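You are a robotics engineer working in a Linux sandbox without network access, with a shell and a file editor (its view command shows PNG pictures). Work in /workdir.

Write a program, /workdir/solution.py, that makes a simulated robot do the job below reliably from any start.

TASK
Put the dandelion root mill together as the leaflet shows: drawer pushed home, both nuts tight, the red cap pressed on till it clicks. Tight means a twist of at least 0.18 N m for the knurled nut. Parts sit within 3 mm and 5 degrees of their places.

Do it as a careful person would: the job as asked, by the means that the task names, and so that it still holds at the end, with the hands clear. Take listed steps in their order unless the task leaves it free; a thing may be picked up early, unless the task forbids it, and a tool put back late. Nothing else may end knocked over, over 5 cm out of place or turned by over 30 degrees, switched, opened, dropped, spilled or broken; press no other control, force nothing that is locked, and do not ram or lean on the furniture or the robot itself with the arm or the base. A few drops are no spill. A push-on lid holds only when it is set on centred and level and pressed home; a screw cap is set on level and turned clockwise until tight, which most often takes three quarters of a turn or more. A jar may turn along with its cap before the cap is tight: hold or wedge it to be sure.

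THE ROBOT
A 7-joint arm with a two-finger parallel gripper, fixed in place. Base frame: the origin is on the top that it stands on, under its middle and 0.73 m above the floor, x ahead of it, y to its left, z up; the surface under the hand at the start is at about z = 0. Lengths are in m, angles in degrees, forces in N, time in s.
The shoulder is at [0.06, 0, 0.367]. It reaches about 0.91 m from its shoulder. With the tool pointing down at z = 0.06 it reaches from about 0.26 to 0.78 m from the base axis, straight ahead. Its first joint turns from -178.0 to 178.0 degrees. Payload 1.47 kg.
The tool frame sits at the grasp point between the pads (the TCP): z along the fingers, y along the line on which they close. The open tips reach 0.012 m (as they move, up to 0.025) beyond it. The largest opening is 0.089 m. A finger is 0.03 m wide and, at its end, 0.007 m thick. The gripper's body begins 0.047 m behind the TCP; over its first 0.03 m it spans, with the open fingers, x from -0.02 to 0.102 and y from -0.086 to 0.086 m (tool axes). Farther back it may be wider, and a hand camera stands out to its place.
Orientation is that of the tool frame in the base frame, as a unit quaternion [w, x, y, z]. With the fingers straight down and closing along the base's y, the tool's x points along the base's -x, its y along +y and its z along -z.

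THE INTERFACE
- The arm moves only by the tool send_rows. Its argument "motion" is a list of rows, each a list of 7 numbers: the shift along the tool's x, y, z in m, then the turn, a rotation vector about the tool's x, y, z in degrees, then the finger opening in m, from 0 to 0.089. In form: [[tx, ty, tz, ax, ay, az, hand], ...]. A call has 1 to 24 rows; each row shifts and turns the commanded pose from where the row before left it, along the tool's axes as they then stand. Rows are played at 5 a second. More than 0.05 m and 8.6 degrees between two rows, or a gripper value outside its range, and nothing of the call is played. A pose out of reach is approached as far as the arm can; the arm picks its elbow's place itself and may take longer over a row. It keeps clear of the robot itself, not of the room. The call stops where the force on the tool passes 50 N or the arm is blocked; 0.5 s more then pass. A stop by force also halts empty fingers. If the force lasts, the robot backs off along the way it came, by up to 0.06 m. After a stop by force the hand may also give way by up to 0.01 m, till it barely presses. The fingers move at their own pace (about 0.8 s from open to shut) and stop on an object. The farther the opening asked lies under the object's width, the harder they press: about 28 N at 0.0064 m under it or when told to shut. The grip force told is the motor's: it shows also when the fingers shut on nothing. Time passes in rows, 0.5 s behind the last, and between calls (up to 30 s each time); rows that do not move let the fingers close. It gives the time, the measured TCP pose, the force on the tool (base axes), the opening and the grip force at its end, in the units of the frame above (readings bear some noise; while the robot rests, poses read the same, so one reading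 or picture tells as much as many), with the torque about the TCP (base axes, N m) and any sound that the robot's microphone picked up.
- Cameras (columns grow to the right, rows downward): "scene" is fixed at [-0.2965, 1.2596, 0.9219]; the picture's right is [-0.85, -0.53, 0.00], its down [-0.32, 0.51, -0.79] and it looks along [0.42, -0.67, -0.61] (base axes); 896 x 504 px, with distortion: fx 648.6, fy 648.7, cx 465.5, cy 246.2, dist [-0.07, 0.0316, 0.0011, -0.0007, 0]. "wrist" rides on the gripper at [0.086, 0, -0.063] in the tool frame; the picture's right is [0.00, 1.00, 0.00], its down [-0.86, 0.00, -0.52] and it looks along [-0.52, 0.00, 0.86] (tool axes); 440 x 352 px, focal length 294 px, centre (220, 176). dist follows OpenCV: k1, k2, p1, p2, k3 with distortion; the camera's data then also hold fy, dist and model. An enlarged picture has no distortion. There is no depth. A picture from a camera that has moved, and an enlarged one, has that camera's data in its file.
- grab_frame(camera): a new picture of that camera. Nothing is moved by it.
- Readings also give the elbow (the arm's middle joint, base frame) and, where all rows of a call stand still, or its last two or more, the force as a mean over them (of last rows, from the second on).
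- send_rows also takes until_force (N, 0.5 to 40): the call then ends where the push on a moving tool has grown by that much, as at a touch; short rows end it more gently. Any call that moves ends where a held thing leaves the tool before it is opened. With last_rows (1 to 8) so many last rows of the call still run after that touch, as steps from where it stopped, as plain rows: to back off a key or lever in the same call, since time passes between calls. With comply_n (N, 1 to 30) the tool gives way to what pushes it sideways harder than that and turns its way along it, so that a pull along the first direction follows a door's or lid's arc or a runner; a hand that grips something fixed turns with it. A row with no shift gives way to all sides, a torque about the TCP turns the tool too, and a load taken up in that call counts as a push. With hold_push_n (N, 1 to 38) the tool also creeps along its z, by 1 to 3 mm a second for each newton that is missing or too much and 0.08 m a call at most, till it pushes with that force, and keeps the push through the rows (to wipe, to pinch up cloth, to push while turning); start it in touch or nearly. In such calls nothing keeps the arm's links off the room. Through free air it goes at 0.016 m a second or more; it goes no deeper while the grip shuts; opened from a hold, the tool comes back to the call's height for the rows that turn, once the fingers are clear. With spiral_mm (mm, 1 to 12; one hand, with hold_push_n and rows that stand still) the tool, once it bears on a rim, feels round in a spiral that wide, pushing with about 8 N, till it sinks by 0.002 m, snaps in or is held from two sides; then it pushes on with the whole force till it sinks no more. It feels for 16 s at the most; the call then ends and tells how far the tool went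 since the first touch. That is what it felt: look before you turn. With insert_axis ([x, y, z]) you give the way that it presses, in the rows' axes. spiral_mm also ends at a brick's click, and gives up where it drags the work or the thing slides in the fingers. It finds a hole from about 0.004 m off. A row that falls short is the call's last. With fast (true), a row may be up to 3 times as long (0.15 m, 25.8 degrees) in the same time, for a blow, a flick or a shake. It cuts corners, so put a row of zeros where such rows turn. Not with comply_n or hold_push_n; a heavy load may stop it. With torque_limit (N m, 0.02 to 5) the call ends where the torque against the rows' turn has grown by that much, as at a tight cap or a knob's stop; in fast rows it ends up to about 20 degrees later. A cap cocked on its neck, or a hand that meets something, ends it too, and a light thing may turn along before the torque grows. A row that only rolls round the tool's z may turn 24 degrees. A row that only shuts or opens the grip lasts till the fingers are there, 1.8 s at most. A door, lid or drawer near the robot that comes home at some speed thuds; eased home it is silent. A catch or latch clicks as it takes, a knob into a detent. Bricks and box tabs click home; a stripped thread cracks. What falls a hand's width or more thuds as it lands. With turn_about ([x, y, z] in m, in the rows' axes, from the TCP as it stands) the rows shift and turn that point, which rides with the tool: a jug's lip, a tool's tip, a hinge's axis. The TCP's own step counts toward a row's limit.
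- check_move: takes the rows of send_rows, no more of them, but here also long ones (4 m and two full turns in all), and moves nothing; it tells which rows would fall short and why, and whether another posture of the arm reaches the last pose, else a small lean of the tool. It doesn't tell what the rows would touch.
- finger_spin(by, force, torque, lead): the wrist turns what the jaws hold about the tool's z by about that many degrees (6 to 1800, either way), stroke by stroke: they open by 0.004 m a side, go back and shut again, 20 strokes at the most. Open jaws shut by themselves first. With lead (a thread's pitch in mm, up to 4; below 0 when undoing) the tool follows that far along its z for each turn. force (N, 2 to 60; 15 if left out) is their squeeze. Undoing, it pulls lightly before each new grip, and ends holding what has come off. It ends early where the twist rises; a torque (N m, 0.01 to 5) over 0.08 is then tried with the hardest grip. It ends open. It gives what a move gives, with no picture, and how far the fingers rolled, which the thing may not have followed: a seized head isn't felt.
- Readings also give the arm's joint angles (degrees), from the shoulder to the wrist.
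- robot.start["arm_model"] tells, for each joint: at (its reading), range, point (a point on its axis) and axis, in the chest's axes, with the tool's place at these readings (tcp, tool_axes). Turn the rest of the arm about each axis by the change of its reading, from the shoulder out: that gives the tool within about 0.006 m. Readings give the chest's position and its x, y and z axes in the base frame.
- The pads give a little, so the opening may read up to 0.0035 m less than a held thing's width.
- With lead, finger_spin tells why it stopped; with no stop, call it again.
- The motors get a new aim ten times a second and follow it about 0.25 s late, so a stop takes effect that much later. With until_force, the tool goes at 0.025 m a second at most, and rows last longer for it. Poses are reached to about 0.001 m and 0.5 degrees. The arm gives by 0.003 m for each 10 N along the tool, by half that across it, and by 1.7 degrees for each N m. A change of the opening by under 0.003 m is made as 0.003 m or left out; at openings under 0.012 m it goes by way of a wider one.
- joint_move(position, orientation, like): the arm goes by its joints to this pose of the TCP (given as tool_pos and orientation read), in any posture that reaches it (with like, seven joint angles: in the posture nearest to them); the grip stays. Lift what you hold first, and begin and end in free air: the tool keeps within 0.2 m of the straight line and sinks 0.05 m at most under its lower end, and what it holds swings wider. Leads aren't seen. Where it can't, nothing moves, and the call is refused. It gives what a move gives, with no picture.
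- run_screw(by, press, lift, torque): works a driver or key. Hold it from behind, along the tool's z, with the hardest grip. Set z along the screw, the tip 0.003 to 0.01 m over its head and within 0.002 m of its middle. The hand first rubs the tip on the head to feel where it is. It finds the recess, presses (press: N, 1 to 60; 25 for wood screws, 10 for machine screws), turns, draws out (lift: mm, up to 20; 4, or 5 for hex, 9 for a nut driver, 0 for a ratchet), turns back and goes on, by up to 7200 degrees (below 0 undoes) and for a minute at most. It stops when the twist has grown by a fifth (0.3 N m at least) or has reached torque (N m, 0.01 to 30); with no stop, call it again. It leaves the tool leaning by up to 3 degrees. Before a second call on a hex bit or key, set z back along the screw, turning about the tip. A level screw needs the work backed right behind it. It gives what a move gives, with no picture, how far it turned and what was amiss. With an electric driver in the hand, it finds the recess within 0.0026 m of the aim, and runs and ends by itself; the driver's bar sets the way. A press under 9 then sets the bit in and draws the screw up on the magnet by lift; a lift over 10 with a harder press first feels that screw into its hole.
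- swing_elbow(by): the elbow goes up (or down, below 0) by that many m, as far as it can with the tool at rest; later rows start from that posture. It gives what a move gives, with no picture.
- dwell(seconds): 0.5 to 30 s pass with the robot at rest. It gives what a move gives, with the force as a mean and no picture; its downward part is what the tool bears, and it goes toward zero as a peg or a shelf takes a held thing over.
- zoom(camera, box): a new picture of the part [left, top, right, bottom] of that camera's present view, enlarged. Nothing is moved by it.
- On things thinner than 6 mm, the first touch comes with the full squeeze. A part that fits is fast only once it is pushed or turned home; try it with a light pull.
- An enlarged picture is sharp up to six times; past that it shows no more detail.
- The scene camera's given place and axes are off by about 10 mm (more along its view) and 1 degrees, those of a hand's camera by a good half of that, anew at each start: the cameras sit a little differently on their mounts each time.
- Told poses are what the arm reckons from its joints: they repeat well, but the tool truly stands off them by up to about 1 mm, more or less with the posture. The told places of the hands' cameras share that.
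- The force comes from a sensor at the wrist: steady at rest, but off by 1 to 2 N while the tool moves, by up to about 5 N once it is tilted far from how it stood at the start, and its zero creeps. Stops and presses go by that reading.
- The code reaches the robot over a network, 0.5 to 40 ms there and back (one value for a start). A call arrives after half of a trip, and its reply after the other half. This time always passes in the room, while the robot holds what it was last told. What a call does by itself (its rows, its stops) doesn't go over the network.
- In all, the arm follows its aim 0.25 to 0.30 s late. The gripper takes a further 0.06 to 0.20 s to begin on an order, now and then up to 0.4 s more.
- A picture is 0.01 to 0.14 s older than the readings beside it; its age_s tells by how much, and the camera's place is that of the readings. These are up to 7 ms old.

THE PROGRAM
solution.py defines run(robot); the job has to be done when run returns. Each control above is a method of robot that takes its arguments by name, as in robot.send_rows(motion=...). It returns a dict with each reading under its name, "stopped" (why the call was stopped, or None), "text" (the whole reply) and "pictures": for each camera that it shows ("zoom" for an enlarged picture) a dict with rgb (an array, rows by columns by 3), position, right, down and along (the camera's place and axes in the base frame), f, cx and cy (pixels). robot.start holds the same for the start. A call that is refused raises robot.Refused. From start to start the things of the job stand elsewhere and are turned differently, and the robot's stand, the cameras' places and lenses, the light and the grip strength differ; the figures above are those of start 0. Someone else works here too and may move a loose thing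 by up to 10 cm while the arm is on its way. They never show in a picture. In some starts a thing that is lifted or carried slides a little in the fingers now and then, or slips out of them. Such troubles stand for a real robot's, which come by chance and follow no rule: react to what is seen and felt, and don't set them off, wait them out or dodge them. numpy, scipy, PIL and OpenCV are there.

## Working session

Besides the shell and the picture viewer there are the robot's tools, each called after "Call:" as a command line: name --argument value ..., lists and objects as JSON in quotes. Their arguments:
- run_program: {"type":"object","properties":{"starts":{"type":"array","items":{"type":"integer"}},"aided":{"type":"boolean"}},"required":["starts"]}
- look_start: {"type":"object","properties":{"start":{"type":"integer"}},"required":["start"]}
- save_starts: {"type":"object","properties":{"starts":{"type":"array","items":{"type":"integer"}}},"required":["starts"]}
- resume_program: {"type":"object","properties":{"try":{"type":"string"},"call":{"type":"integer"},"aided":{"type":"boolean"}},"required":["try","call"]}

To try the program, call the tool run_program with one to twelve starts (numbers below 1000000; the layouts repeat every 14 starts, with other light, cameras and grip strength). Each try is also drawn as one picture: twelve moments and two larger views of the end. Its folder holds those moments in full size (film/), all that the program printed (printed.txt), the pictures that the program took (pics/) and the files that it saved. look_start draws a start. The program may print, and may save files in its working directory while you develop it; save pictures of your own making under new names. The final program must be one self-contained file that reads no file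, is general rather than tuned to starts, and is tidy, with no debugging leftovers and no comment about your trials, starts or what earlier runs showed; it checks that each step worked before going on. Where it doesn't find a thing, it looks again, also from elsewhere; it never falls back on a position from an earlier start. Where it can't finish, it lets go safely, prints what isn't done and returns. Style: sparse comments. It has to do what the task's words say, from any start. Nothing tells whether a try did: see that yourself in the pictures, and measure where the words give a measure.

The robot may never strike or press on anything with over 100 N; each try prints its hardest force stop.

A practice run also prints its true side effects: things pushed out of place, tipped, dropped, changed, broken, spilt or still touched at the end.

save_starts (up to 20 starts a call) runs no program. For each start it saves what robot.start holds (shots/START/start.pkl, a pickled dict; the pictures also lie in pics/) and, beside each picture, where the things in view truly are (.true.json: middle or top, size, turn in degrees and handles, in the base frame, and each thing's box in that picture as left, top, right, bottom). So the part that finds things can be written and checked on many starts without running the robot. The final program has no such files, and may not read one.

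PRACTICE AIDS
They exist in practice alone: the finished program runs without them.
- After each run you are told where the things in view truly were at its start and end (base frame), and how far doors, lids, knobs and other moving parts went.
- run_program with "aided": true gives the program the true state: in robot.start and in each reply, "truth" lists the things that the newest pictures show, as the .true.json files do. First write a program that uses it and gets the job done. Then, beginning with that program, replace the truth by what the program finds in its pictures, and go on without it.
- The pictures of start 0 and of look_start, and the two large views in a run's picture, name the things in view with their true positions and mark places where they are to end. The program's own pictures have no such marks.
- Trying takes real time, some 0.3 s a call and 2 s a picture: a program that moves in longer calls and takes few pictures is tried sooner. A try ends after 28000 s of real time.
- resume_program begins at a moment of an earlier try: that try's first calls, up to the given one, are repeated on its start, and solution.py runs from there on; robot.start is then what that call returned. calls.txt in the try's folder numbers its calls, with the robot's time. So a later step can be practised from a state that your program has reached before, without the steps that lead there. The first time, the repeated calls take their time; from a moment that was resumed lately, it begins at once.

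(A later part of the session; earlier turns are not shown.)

```bash
cd /workdir && wc -l src/*.py && cat build.sh && cat tmp/tip.py && grep -n "Fall(" src/*.py | head -40
```

```text
  273 src/a_geom.py
  224 src/b_models.py
  303 src/c_vision.py
  152 src/d_arm.py
  257 src/e_bench.py
  214 src/f_hands.py
  393 src/g_mill.py
 1816 total
#!/bin/bash
# ./build.sh [extra files appended]
cd /workdir; cat src/*.py "$@" > solution.py; python3 -m py_compile solution.py && wc -l solution.py


# ======== dev harness: lays a part down tipped before its step
_PLAN = None
def _tipped(A, thing, fall):
    seat = A.fetch(thing, at(0, -152, 30) if thing is A.drawer else at(z=140), 40)
    chain = A.arm.chain
    for pose in A.free_spots(thing, 700):
        place = apply(pose, thing.model.middle) * (1, 1, 0)
        if np.linalg.norm(place - chain.hub) < 520: continue
        for yaw in range(0, 360, 15):
            lie = at(*place, yaw) @ frame(-fall.model.middle * (1, 1, 0)) @ fall.rest
            tool = lie @ inverse(A.hold)
            low = apply(tool, hand(round(A.width + 20)).cloud)[:, 2].min()
            tool = raised(tool, max(8, 10 - low))
            way = [tool, tool @ at(z=-50), raised(tool @ at(z=-50), 120), raised(tool, 120)]
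            js = [chain.solve(p) for p in way]
            if all(j is not None and abs(j[4]) < 50 for j in js) and all(A.room(p, A.width + 20, [thing]) > 25 for p in way):
                A.travel(at(*place, chain.bearing(place)) @ tool_down((0, 0, 300), 0)); A.arm.swing(raised(tool, 120)); A.arm.move(tool, step=15)
                A.arm.fingers(A.width + 20); A.arm.move(way[1], step=15); A.arm.move(way[2], step=25)
                A.arm.swing(at(*place, chain.bearing(place)) @ tool_down((-60, 0, 320), 0))
                A.held = None; thing.lose(place); _log('TIPPED', thing.kind.name, round(lean_of(fall.rest)), 'from', round(max(8, 10 - low)))
                return
    _log('NO TIP')
_i2 = Assembly.__init__
def _i3(self, robot):
    _i2(self, robot)
    k = int(abs(robot.start['tool_pos'][0]) * 1e4) % 3
    self.todo.insert(2, ('tip', lambda: _tipped(self, self.drawer, DRAWER.falls[k]))); del self.todo[5:]
Assembly.__init__ = _i3
src/b_models.py:42:class Fall(Kind):
src/b_models.py:167:    Fall(DRAWER, 90, 360, [Grip(point, width, (180 + 90 * k,), turn=(50 * k, 0, 0)) for k in (-1, 1)], yaw=spin)
src/b_models.py:168:Fall(HOPPER, 83.4, 360, [Grip((31, 0, 18), 59.5, (0,))])
src/b_models.py:169:Fall(HOPPER, 90, 360, [Grip((31, 0, 18), 59.5, (0,))])
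src/b_models.py:170:Fall(HOPPER, 180, 0, [Grip((0, 0, 24), 55)])
src/b_models.py:171:Fall(BURR, 90, 360, [Grip((10.5, 0, 10), 46, (0,), 5.5)])
src/b_models.py:172:Fall(BRIDGE, 90, 360, [Grip((15, 0, 3), 21, (0,), 10, turn=(0, 58, 0))], yaw=90)
src/b_models.py:173:Fall(BRIDGE, 180, 180, [Grip((0, 0, 13), 22, (0, 180), turn=(side * 48, 0, 0)) for side in (-1, 1)])
src/b_models.py:174:Fall(NUT, 39, 360, [Grip((8, 0, 4), 25.5, (0,), 2, turn=(0, 36, 0))], model=WHOLE_NUT)
src/b_models.py:175:Fall(NUT, 90, 360, [Grip((10, 0, 5), 25.5, (0,), 8)], model=WHOLE_NUT)
src/b_models.py:176:Fall(NUT, 180, 0, [Grip((0, 0, 1.2), 25.5, None, 4, (15,))])
src/b_models.py:177:Fall(COLLAR, 90, 180, [Grip((8, 0, 3), 20, (0, 180), 9)])
src/b_models.py:178:Fall(CAP, 90, 360, [Grip((8, 0, 2.5), 18, (0,), 9)], model=WHOLE_CAP)
src/b_models.py:179:Fall(CAP, 180, 0, [Grip((0, 0, 4), 18, None, 7)], model=WHOLE_CAP)
src/b_models.py:181:    Fall(CRANK, 90, 360, [Grip((23, 77.8 * side, 3), 24, (0,), 4)], yaw=90.9 * side, coloured=Model(CRANK.model.solids[:2]))
src/b_models.py:182:Fall(CRANK, 180, 360, [Grip((0, 0, 4), 22, (0, 180), turn=(side * 40, 0, 0)) for side in (-1, 1)], slope=13.4)
src/b_models.py:183:Fall(SPINDLE, 95.5, 360, [], model=WHOLE_SPINDLE, grips=[Grip((62, 0, 1.2), 10, (180,), pitches=(-45, -55, -35))], colour="steel")
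```

```bash
cd /workdir && cat src/a_geom.py src/b_models.py
```

```text
"""Puts the dandelion root mill together in the order of its leaflet.

Every thing is found by fitting a solid model to the edges in the cameras' pictures.
Lengths are in mm, angles in degrees, forces in N; poses are 4 x 4 matrices in the base frame.
"""
from contextlib import suppress
from functools import lru_cache
from operator import itemgetter

import cv2
import numpy as np
from scipy.spatial.transform import Rotation

# ---------------------------------------------------------------- geometry

UP = np.array([0.0, 0.0, 1.0])
FAR = 1e5


def rotation(vector):
    return Rotation.from_rotvec(np.asarray(vector, float), degrees=True).as_matrix()


def rotvec(matrix):
    return Rotation.from_matrix(matrix[:3, :3]).as_rotvec(degrees=True)


def frame(position=(0, 0, 0), turn=(0, 0, 0)):
    pose = np.eye(4)
    pose[:3, :3] = turn if np.ndim(turn) == 2 else rotation(turn)
    pose[:3, 3] = position
    return pose


def at(x=0.0, y=0.0, z=0.0, yaw=0.0):
    return frame((x, y, z), (0, 0, yaw))


def inverse(pose):
    return frame(-pose[:3, :3].T @ pose[:3, 3], pose[:3, :3].T)


def apply(pose, points):
    return np.asarray(points, float) @ pose[:3, :3].T + pose[:3, 3]


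def shifted(pose, by):
    return frame(by) @ pose


def raised(pose, by):
    return shifted(pose, (0, 0, by))


def unit(vector):
    vector = np.asarray(vector, float)
    return vector / (np.linalg.norm(vector, axis=-1, keepdims=True) + 1e-12)


def wrap(angle, period=360.0):
    return (angle + period / 2) % period - period / 2


def azimuth(vector):
    return float(np.degrees(np.arctan2(vector[1], vector[0])))


def heading(angle):
    return np.array([np.cos(np.radians(angle)), np.sin(np.radians(angle)), 0.0])


def yaw_of(pose):
    return azimuth(pose[:3, 0])


def lean_of(pose):
    return float(np.degrees(np.arccos(np.clip(pose[2, 2], -1, 1))))


def upright(pose, z=0.0):
    return at(*pose[:2, 3], z, yaw_of(pose))


def apart(a, b):
    return float(np.linalg.norm(a[:3, 3] - b[:3, 3]))


def tool_down(position, side, pitch=0.0):
    """Fingers down with the camera toward the azimuth `side`; a positive pitch turns them away from it."""
    return at(*position, side) @ frame(turn=(180, 0, 0)) @ frame(turn=(0, -pitch, 0))


# ---------------------------------------------------------------- solids

class Prism:
    """A convex polygon, counter-clockwise, drawn out from z0 to z1."""

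    def __init__(self, corners, z0, z1, pose=None, rims=(0, 1)):
        self.corners, self.z, self.rims = np.array(corners, float), (z0, z1), rims
        self.pose = np.eye(4) if pose is None else pose
        self.back = inverse(self.pose)
        self.sides = np.roll(self.corners, -1, 0) - self.corners
        self.normals = unit(self.sides)[:, ::-1] * (1, -1)
        self.offsets = (self.normals * self.corners).sum(1)

    def distance(self, points):
        p = apply(self.back, points)
        across = (p[..., :2] @ self.normals.T - self.offsets).max(-1)
        return np.maximum(across, np.maximum(self.z[0] - p[..., 2], p[..., 2] - self.z[1]))

    def edges(self, eye, step):
        lines = [((*c, self.z[k]), (*(c + s), self.z[k])) for k in self.rims for c, s in zip(self.corners, self.sides)]
        if eye is not None and len(self.rims) == 2:
            lines += [((*c, self.z[0]), (*c, self.z[1])) for c in self.corners]
        return sample_lines(lines, step, self.pose)


class Round:
    """A cylinder or cone frustum about z."""

    def __init__(self, radius, z0, z1, pose=None, rims=(0, 1), top_radius=None, flanks=True):
        self.r = (radius, radius if top_radius is None else top_radius)
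        self.z, self.rims, self.flanks = (z0, z1), rims, flanks
        self.pose = np.eye(4) if pose is None else pose
        self.back = inverse(self.pose)

    def distance(self, points):
        p = apply(self.back, points)
        across = np.hypot(p[..., 0], p[..., 1]) - np.interp(p[..., 2], self.z, self.r)
        return np.maximum(across, np.maximum(self.z[0] - p[..., 2], p[..., 2] - self.z[1]))

    def edges(self, eye, step):
        lines = []
        for k in self.rims:
            count = max(10, int(2 * np.pi * self.r[k] / step))
            half = np.pi / count
            a = np.arange(count + 1) * 2 * half
            ring = np.c_[np.cos(a), np.sin(a)] * self.r[k] / np.cos(half)
            lines += [((*p, self.z[k]), (*q, self.z[k])) for p, q in zip(ring, ring[1:])]
        if eye is not None and self.flanks:
            e = apply(self.back, eye)
            slope = (self.r[1] - self.r[0]) / (self.z[1] - self.z[0])
            grazing = (self.r[0] + slope * (e[2] - self.z[0])) / max(np.hypot(e[0], e[1]), 1e-6)
            for sign in (-1, 1) if abs(grazing) < 0.9 else ():
                d = heading(azimuth(e) + sign * np.degrees(np.arccos(grazing)))
                lines.append((d * self.r[0] + UP * self.z[0], d * self.r[1] + UP * self.z[1]))
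        return sample_lines(lines, step, self.pose)


class Board:
    """A box with rounded edges, which show only where they form its outline."""

    def __init__(self, x0, x1, y0, y1, z0, z1, rounding=1.5):
        self.sharp, self.r = box(x0, x1, y0, y1, z0, z1), rounding
        self.centre = np.array([x0 + x1, y0 + y1, z0 + z1]) / 2
        self.core = np.abs([x1 - x0, y1 - y0, z1 - z0]) / 2 - rounding

    def distance(self, points):
        q = np.abs(points - self.centre) - self.core
        return np.linalg.norm(np.maximum(q, 0), axis=-1) + np.minimum(q.max(-1), 0) - self.r

    def edges(self, eye, step):
        if np.linalg.norm(eye) > FAR / 2:
            return self.sharp.edges(eye, step)
        lines = []
        for k in range(3):
            along, b, c = np.roll(np.eye(3), -k, 0)
            for out in (b + c, b - c, c - b, -b - c):
                middle = self.centre + out * self.core
                normal = unit(np.cross(along, eye - middle))
                normal *= np.sign(normal @ out)
                if (normal * out).min() > -1e-6:
                    lines.append([middle + self.r * normal + end * along * self.core for end in (-1, 1)])
        return sample_lines(lines, step, np.eye(4))


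def sample_lines(lines, step, pose):
    if not lines:
        return np.zeros((0, 3)), np.zeros((0, 3))
    start, end = np.array(lines, float).transpose(1, 0, 2)
    counts = np.maximum(1, (np.linalg.norm(end - start, axis=1) / step - 0.2).astype(int))
    which = np.repeat(np.arange(len(lines)), counts)
    share = (np.arange(len(which)) - (np.cumsum(counts) - counts)[which] + 0.5) / counts[which]
    points = start[which] + (end - start)[which] * share[:, None]
    return apply(pose, points), unit(end - start)[which] @ pose[:3, :3].T


def box(x0, x1, y0, y1, z0, z1, **options):
    return Prism([(x0, y0), (x1, y0), (x1, y1), (x0, y1)], z0, z1, **options)


def square(width, z0, z1, **options):
    return box(-width / 2, width / 2, -width / 2, width / 2, z0, z1, **options)


def hexagon(flats, z0, z1, **options):
    return Prism([heading(30 + 60 * k)[:2] * flats / np.sqrt(3) for k in range(6)], z0, z1, **options)


class Model:
    """Solids less holes, with the spacing at which its edges are sampled."""

    def __init__(self, solids, holes=(), step=2.0):
        self.solids, self.holes, self.step = list(solids), list(holes), step
        self.cloud = np.vstack([s.edges(np.array([FAR, 0, FAR]), 2.5 * step)[0] for s in self.solids])
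        self.middle = (self.cloud.min(0) + self.cloud.max(0)) / 2
        self.radius = np.linalg.norm(self.cloud - self.middle, axis=1).max()

    def distance(self, points):
        d = np.min([s.distance(points) for s in self.solids], 0)
        for hole in self.holes:
            d = np.maximum(d, -hole.distance(points))
        return d

    def blocks(self, points, eye):
        """Tells which of the points this model hides from the eye."""
        rays = unit(eye - points)
        nearest = ((self.middle - points) * rays).sum(1)
        depth = np.maximum(0.8, nearest - self.radius)
        end = np.minimum(np.linalg.norm(eye - points, axis=1), nearest + self.radius)
        passing = np.linalg.norm(points + rays * nearest[:, None] - self.middle, axis=1)
        live, hidden = np.flatnonzero((passing < self.radius) & (depth < end)), np.zeros(len(points), bool)
        while len(live):
            d = self.distance(points[live] + rays[live] * depth[live, None])
            hidden[live] = d < -0.1
            depth[live] += np.maximum(d * 0.9, 0.8)
            live = live[~hidden[live] & (depth[live] < end[live])]
        return hidden

    def edges(self, eye=None):
        """Points and tangents of the edges, only the visible ones where an eye is given."""
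        found = [s.edges(eye, self.step) for s in self.solids] + [h.edges(None, self.step) for h in self.holes]
        points, tangents = (np.vstack(v) for v in zip(*found))
        keep = self.distance(points) > -0.1
        for hole in self.holes:
            keep &= hole.distance(points) > -0.1
        points, tangents = points[keep], tangents[keep]
        if eye is None:
            return points, tangents
        seen = ~self.blocks(points, eye)
        return points[seen], tangents[seen]


class Turned(Model):
    """A model as it lies in another frame."""

    def __init__(self, model, pose):
        self.model, self.pose, self.back = model, pose, inverse(pose)
        self.cloud, self.middle, self.radius = apply(pose, model.cloud), apply(pose, model.middle), model.radius

    def distance(self, points):
        return self.model.distance(apply(self.back, points))

    def edges(self, eye):
        points, tangents = self.model.edges(apply(self.back, eye))
        return apply(self.pose, points), tangents @ self.pose[:3, :3].T


def clearance(a, pose_a, b, pose_b):
    """A lower bound of the distance between two models, below zero where they overlap."""
    between = inverse(pose_b) @ pose_a
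    rough = np.linalg.norm(apply(between, a.middle) - b.middle) - a.radius - b.radius
    if rough > 40:
        return rough
    return min(b.distance(apply(between, a.cloud)).min(), a.distance(apply(inverse(between), b.cloud)).min())


def overlap(a, pose_a, b, pose_b):
    """Tells whether two models stand in each other."""
    between = np.linalg.norm(apply(pose_a, a.middle) - apply(pose_b, b.middle))
    return between < 10 or clearance(a, raised(pose_a, 1), b, pose_b) < -4



# ---------------------------------------------------------------- the things

STUD_X, STUD_TOP, DECK, SOCKET, FOOT = 47.0, 149.5, 82.0, 74.0, 9.7
SLACK = 14.0
LEANS = (0, -15, 15, -25, 25, -35, 35, -45)
FIXED = 1e-4
FLAT = (30, 30, 0.7, FIXED, FIXED, 20)
FORWARD = frame(turn=(90, 0, 0))
ON_EDGE = frame(turn=np.array([[0.0, 0, 1], [1, 0, 0], [0, 1, 0]]))


def bore(radius, z0, z1, **options):
    return Round(radius, z0 - 0.01, z1 + 0.01, **options)


def ring_of(radius, z, count=12):
    return [heading(360 * k / count) * radius + UP * z for k in range(count)]


class Kind:
    """One sort of thing. Its frame stands on the bench, z up.

    period: the yaw after which it looks the same, 0 if round. levels: heights of the edges seen from above.
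    paint: a colour and points that show it. grips: those that it is fitted with. spare_grips: those that only move it.
    mistakes: yaws at which its outline looks nearly the same.
    """

    freedom = FLAT

    def __init__(self, name, model, period, levels, paint=None, grips=(), spare_grips=(), mistakes=(0,)):
        self.name, self.model, self.period, self.paint = name, model, period, paint
        self.grips, self.spare_grips, self.mistakes = list(grips), list(spare_grips), mistakes
        points, tangents = model.edges(UP * FAR)
        flat = np.abs(tangents[:, 2]) < 0.1
        chosen = [flat & (np.abs(points[:, 2] - z) < 0.3) for z in levels]
        self.outline = [(z, points[c], tangents[c]) for z, c in zip(levels, chosen)]
        self.height = model.cloud[:, 2].max()
        self.part, self.rest, self.falls, self.rightings = self, np.eye(4), [], []


class Fall(Kind):
    """A way that a part may lie after a fall: turned by `yaw`, then tipped by `lean` so that its top goes toward x.

    `rest` is the part's pose in this kind's frame. rightings: the grips by which it is tipped back.
    """

    def __init__(self, part, lean, period, rightings, yaw=0.0, slope=0.0, model=None, grips=(), colour=None, coloured=None):
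        model, turn = model or part.model, frame(turn=(0, lean, 0)) @ at(yaw=yaw) @ frame(turn=(0, slope, 0))
        rest = raised(turn, -apply(turn, model.cloud)[:, 2].min())
        model, coloured = Turned(model, rest), Turned(coloured or model, rest)
        grid = np.mgrid[tuple(slice(low, high, 2) for low, high in zip(model.cloud.min(0), model.cloud.max(0)))].reshape(3, -1).T
        inside = grid[coloured.distance(grid) < -1]
        skin = inside[~model.blocks(inside + 2.5 * UP, UP * FAR)]
        spare = [Grip(g.point, g.width, {(side + k) % 360 for side in g.sides for k in (0, 180)}) for g in (*rightings, *grips)]
        if lean == 90 and part is not CRANK:
            spare.append(Grip((model.middle[0], 0, 2), 2 * model.middle[0], (90, 270)))
        super().__init__(part.name, model, period, (), (colour or part.paint[0], skin[::len(skin) // 20 + 1]), grips, spare,
                         range(0, 360, 45 if model.radius < 45 else 180) if period else (0,))
        points, tangents = model.edges(UP * FAR)
        levels = np.where(np.abs(tangents[:, 2]) < 0.7, np.round(points[:, 2] / 5) * 5, np.nan)
        self.outline = [(z, points[levels == z], tangents[levels == z]) for z in np.unique(levels[levels >= 0])]
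        self.part, self.rest, self.rightings = part, rest, rightings
        self.freedom = (30, 30, 0.7, 1.5, 1.5, 20) if model.radius > 45 else (30, 30, FIXED, FIXED, FIXED, 20)
        part.falls.append(self)


class Grip:
    """Where the finger tips go, the width between them, and the camera's possible sides (None: any).

    offset: how far toward the camera's side the fingers stand. pitches: the hand's possible leans.
    turn: how the hand is turned from upright, in its own axes, to set a fallen thing down the right way.
    """

    def __init__(self, point, width, sides=None, offset=0.0, pitches=(0,), turn=(0, 65, 0), slack=SLACK):
        self.point, self.width, self.offset, self.pitches, self.turn = np.array(point, float), width, offset, pitches, turn
        self.sides, self.opening = range(0, 360, 15) if sides is None else sides, width + slack

    def cramped(self):
        """Ways to take this grip with less room: opened less, by the pads' edge or higher up."""
        return [Grip(self.point + UP * up, self.width, self.sides, offset, slack=6) for up in (0, 4) for offset in (0, -10, 10)]

    def fits(self, model, hold):
        """Tells whether the open hand is clear of a model, and the shut pads would meet it."""
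        tool = np.eye(4)
        return clearance(hand(round(self.opening)), tool, model, hold) > 0.5 > clearance(pads(self.width - 3), tool, model, hold)


def mill_model(wood):
    """The wooden parts have rounded edges, so close fits leave their rims out."""
    return Model([box(-60, 60, -52, 57, 62, DECK), box(-79.5, 79.5, -84.5, 64.5, 0, FOOT, rims=wood)]
                 + [box(*sorted((k * 43, k * 58)), -50, 55, FOOT, 62, rims=wood) for k in (-1, 1)]
                 + [Round(2.85, DECK, STUD_TOP, at(k * STUD_X), rims=(1,)) for k in (-1, 1)]
                 + [Round(4, FOOT, 12, at(x, y), rims=(1,), flanks=False) for x in (-70, 70) for y in (-70, 55)],
                 [hexagon(40.6, SOCKET, DECK + 0.01), bore(4, 62, SOCKET, rims=(1,))]
                 + [bore(1.75, 62, SOCKET, pose=frame(p), rims=(1,)) for p in ring_of(13.5, 0, 8)], 2.5)


MILL = Kind("mill", mill_model((0, 1)), 360, (FOOT, 12, DECK))
IRONWORK = mill_model(())

KNOB = at(z=20) @ FORWARD
DRAWER = Kind("drawer", Model(
    [Board(k * 37.35, k * 41.6, 0, 89.8, 0, 44, 1.9) for k in (-1, 1)] + [Board(-41.6, 41.6, *y, 0, 44, 1.9) for y in ((-3, 4.3), (85.4, 89.8))]
    + [box(-38, 38, 3, 86, 0, 6, rims=()), Board(-50.2, 50.2, -7, 0, 0, 48.4, 1.4), Round(5.1, 7, 15.5, KNOB, ()),
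       Round(5.1, 15.5, 18, KNOB, (), 9, False), Round(9, 18, 27.1, KNOB, (1,))],
    [box(-37.35, 37.35, 4.3, 85.4, 6, 20, rims=(0,))]),
    360, (44, 48.4), ("brown", [(x, y, 44) for x in (-25, 0, 25) for y in (20, 45, 70)]),
    [Grip((x, -1.4, 33), 11.3, (0, 180)) for x in (20, -20)],
    [Grip((0, 87.6, 23), 4.5, (0, 180))] + [Grip((x, y, 23), 4.5, (90, 270)) for x in (-39.5, 39.5) for y in (45, 25, 65)],
    (0, 90, 180, 270))

BURR = Kind("ring burr", Model([hexagon(40, 0, 21)], [bore(14.3, 0, 21)], 1.5),
            60, (21,), ("pale", ring_of(17, 21)), [Grip((0, 0, 10.5), 40, range(30, 390, 60))],
            [Grip((0, 0, 3), 40, range(30, 390, 60))])

SPINDLE = Kind("spindle", Model(
    [Round(3.7, 0, 8, rims=(), flanks=False), Round(12.05, 8, 21, top_radius=12.6, rims=(0,), flanks=False),
     Round(12.6, 21, 32, top_radius=5.2, rims=(1,), flanks=False), Round(5, 32, 70, rims=()),
     Round(5, 70, 98, rims=(1,), flanks=False), square(7.05, 98, 112.2),
     Round(2, 112.2, 120, rims=()), Round(2, 120, 121, top_radius=1.2, rims=(1,))], step=1.0),
    90, (), None, [Grip((0, 0, 78), 10, range(0, 360, 90), pitches=LEANS)])

SPINDLE_TIP = Model([Round(5, 90, 98, rims=(1,), flanks=False), square(7.05, 98, 112.2), Round(2, 112.2, 114, rims=(), flanks=False),
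                     Round(2, 114, 120, rims=()), Round(2, 120, 121, top_radius=1.2, rims=(1,))], step=0.6)

HOLDER = Kind("spindle holder", Model(
    [square(60, 0, 20), Round(12.3, 20, 33, top_radius=11.8, rims=(0,)), Round(11.8, 33, 44, top_radius=5.2, rims=()),
     Round(5, 44, 109.5), square(7.05, 109.5, 124.2), Round(2, 124.2, 133, rims=(1,))], step=2.0),
    90, (20,), ("pine", ring_of(22, 20)))

EMPTY_HOLDER = Model([square(60, 0, 20)])

HOPPER = Kind("hopper", Model([Round(27.2, 0, 12, rims=(0,)), Round(27.2, 12, 28, None, (), 29.85), Round(29.85, 28, 46, rims=(1,))],
                              [bore(24.35, 0, 12, rims=(0,)), bore(24.35, 12, 28, rims=(), top_radius=26.93), bore(26.93, 28, 46, rims=(1,))]),
              0, (46,), ("red", ring_of(28.4, 46)), [Grip((0, 0, 35), 59.5)], [Grip((0, 0, 24), 59.5)])

BRIDGE = Kind("bridge", Model([box(-60, 60, -11, 11, 0, 8), Round(10.5, 8, 20)],
                              [bore(5.25, 0, 20)] + [bore(3.65, 0, 8, pose=at(k * STUD_X)) for k in (-1, 1)], 1.5),
              180, (8, 20), ("iron", [(x, y, 8) for x in (-55, -35, -22, 22, 35, 55) for y in (-6, 6)]),
              [Grip((0, 0, 2), 22, (0, 180))], [Grip((0, 0, 10), 21)])

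NUT = Kind("nut", Model([Round(7, 0, 5.3, rims=(), flanks=False), Round(12.8, 5.3, 14, rims=(0,)),
                         Round(12.25, 14, 15, rims=(1,), flanks=False)], [bore(3.3, 0, 15)] * 4, 1.0),
           0, (15,), ("brass", ring_of(8, 15)), [Grip((0, 0, 5), 25.5)], [Grip((0, 0, 2), 25.5)])

COLLAR = Kind("collar", Model([Round(10, 0, 16)], [bore(5.35, 0, 16)], 1.0),
              0, (16,), ("pale", ring_of(7.7, 16)), [Grip((0, 0, 4), 20)])

CRANK = Kind("crank", Model(
    [square(21.7, 0, 12.8), box(10.85, 87.2, -7, 7, 0, 3.8), Round(6, 3.8, 20.5, at(77.8), (), 12.1),
     Round(12.1, 20.5, 31.2, at(77.8), (1,), 11.9), Round(11.9, 31.2, 34, at(77.8), (), 6, False)],
    [square(7.6, -0.01, 12.81)], 1.5),
    360, (3.8, 12.8, 31.2), ("iron", [(x, 0, 3.8) for x in range(15, 60, 6)]),
    [Grip((0, 0, 2), 22, (0, 180))], [Grip((35, 0, 1), 14, (0, 180)), Grip((0, 0, 5.5), 22, (90, 270))], (0, 180))

CAP = Kind("cap", Model([Round(9, 0, 14.3), Round(9, 14.3, 17, top_radius=4, rims=(), flanks=False)], step=1.0),
           0, (14.3,), ("red", ring_of(6.5, 15.5)), [Grip((0, 0, 3), 18)])

WHOLE_NUT = Model([Round(7.2, 0, 5.3, rims=(0,)), Round(12.7, 5.3, 14.2, rims=(0,)), Round(12.25, 14.2, 15, rims=(1,), flanks=False)], [bore(3.2, 0, 15)], 1.0)
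WHOLE_CAP = Model(CAP.model.solids + [Round(4, 16, 17, rims=(1,), flanks=False)], [bore(2.2, 0, 10, rims=(0,))] * 3, 1.0)
WHOLE_SPINDLE = Model([Round(3.7, 0, 8, rims=()), Round(12.05, 8, 12, None, (0,), 12.8), Round(12.8, 12, 21, None, (), 11.8),
                       Round(11.8, 21, 28, None, (), 9), Round(9, 28, 32, None, (1,), 5.2), Round(5, 32, 97, rims=(1,)),
                       Round(4, 97, 112.2, rims=(1,), flanks=False), Round(2, 112.2, 120.5, rims=(1,))], step=1.5)

for spin, point, width in ((5.5, (22, 38, 76), 44), (174.5, (22, -38, 76), 44), (-90, (24.2, 0, 84), 48.4)):
    Fall(DRAWER, 90, 360, [Grip(point, width, (180 + 90 * k,), turn=(50 * k, 0, 0)) for k in (-1, 1)], yaw=spin)
Fall(HOPPER, 83.4, 360, [Grip((31, 0, 18), 59.5, (0,))])
Fall(HOPPER, 90, 360, [Grip((31, 0, 18), 59.5, (0,))])
Fall(HOPPER, 180, 0, [Grip((0, 0, 24), 55)])
Fall(BURR, 90, 360, [Grip((10.5, 0, 10), 46, (0,), 5.5)])
Fall(BRIDGE, 90, 360, [Grip((15, 0, 3), 21, (0,), 10, turn=(0, 58, 0))], yaw=90)
Fall(BRIDGE, 180, 180, [Grip((0, 0, 13), 22, (0, 180), turn=(side * 48, 0, 0)) for side in (-1, 1)])
Fall(NUT, 39, 360, [Grip((8, 0, 4), 25.5, (0,), 2, turn=(0, 36, 0))], model=WHOLE_NUT)
Fall(NUT, 90, 360, [Grip((10, 0, 5), 25.5, (0,), 8)], model=WHOLE_NUT)
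Fall(NUT, 180, 0, [Grip((0, 0, 1.2), 25.5, None, 4, (15,))])
Fall(COLLAR, 90, 180, [Grip((8, 0, 3), 20, (0, 180), 9)])
Fall(CAP, 90, 360, [Grip((8, 0, 2.5), 18, (0,), 9)], model=WHOLE_CAP)
Fall(CAP, 180, 0, [Grip((0, 0, 4), 18, None, 7)], model=WHOLE_CAP)
for side in (1, -1):
    Fall(CRANK, 90, 360, [Grip((23, 77.8 * side, 3), 24, (0,), 4)], yaw=90.9 * side, coloured=Model(CRANK.model.solids[:2]))
Fall(CRANK, 180, 360, [Grip((0, 0, 4), 22, (0, 180), turn=(side * 40, 0, 0)) for side in (-1, 1)], slope=13.4)
Fall(SPINDLE, 95.5, 360, [], model=WHOLE_SPINDLE, grips=[Grip((62, 0, 1.2), 10, (180,), pitches=(-45, -55, -35))], colour="steel")

UNKNOWN = Model([Round(50, 0, 50)], step=4)
DRAWER_WAY = Model([box(-56, 56, -182, -80, 0, 60)], step=3)
LEAFLET = Model([Prism([(0, 0), (5, 0), (149, 262), (145, 265)], -210, 210, ON_EDGE)], step=6)
BEHIND_LEAFLET = Model([Prism([(0, 0), (195, 0), (155, 267), (143, 267)], -212, 212, ON_EDGE)], step=8)
OTHERS_WORK = Model([box(-1200, -480, -200, 400, 0, 70), box(-1200, -510, 100, 400, 0, 275)], step=25)
WALL = Model([box(-1200, 1200, 0, 100, 0, 900)], step=60)
STAND = Model([box(-137, 138, -117, 218, 66, 102), Round(65, 0, 430, at(60)), Round(36, 102, 1100, at(-100, 180))], step=4)


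def tip_depth(gap):
    """How far the finger tips reach beyond the TCP: the fingers hang on a parallel linkage."""
    return float(np.sqrt(55 ** 2 - (gap / 2 - 8.9) ** 2) - 30)


def finger_boxes(gap, boxes):
    return [box(-half, half, *sorted((k * (gap / 2 + y0), k * (gap / 2 + y1))), tip_depth(gap) - z0, tip_depth(gap) - z1)
            for k in (-1, 1) for half, y0, y1, z0, z1 in boxes]


FINGER = [(15, 0, 7, 38, 0), (9, 7, 13, 38, 10), (16, 3, 19, 54, 38), (12, 17, 35, 72, 52)]


@lru_cache(None)
def pads(gap):
    return Model(finger_boxes(gap, FINGER[:1]), step=1.5)


@lru_cache(None)
def finger_screen(gap):
    return Model(finger_boxes(gap, [(x + 1, y0 - 0.6, y1 + 1, z0 + 1, z1 - 1) for x, y0, y1, z0, z1 in FINGER]), step=4)


@lru_cache(None)
def hand(gap):
    wide = max(52, gap / 2 + 42)
    body = [box(-20, 20, -52, 52, -95, -47), box(-12, 12, -wide, wide, -95, -50), box(-38, 38, -52, 52, -155, -85),
            box(-58, -20, -23, 23, -135, -85), box(68, 110, -22, 22, -105, -52), box(35, 80, -12, 12, -150, -85),
            Round(56, -300, -155)]
    return Model(finger_boxes(gap, FINGER) + body, step=3)
```

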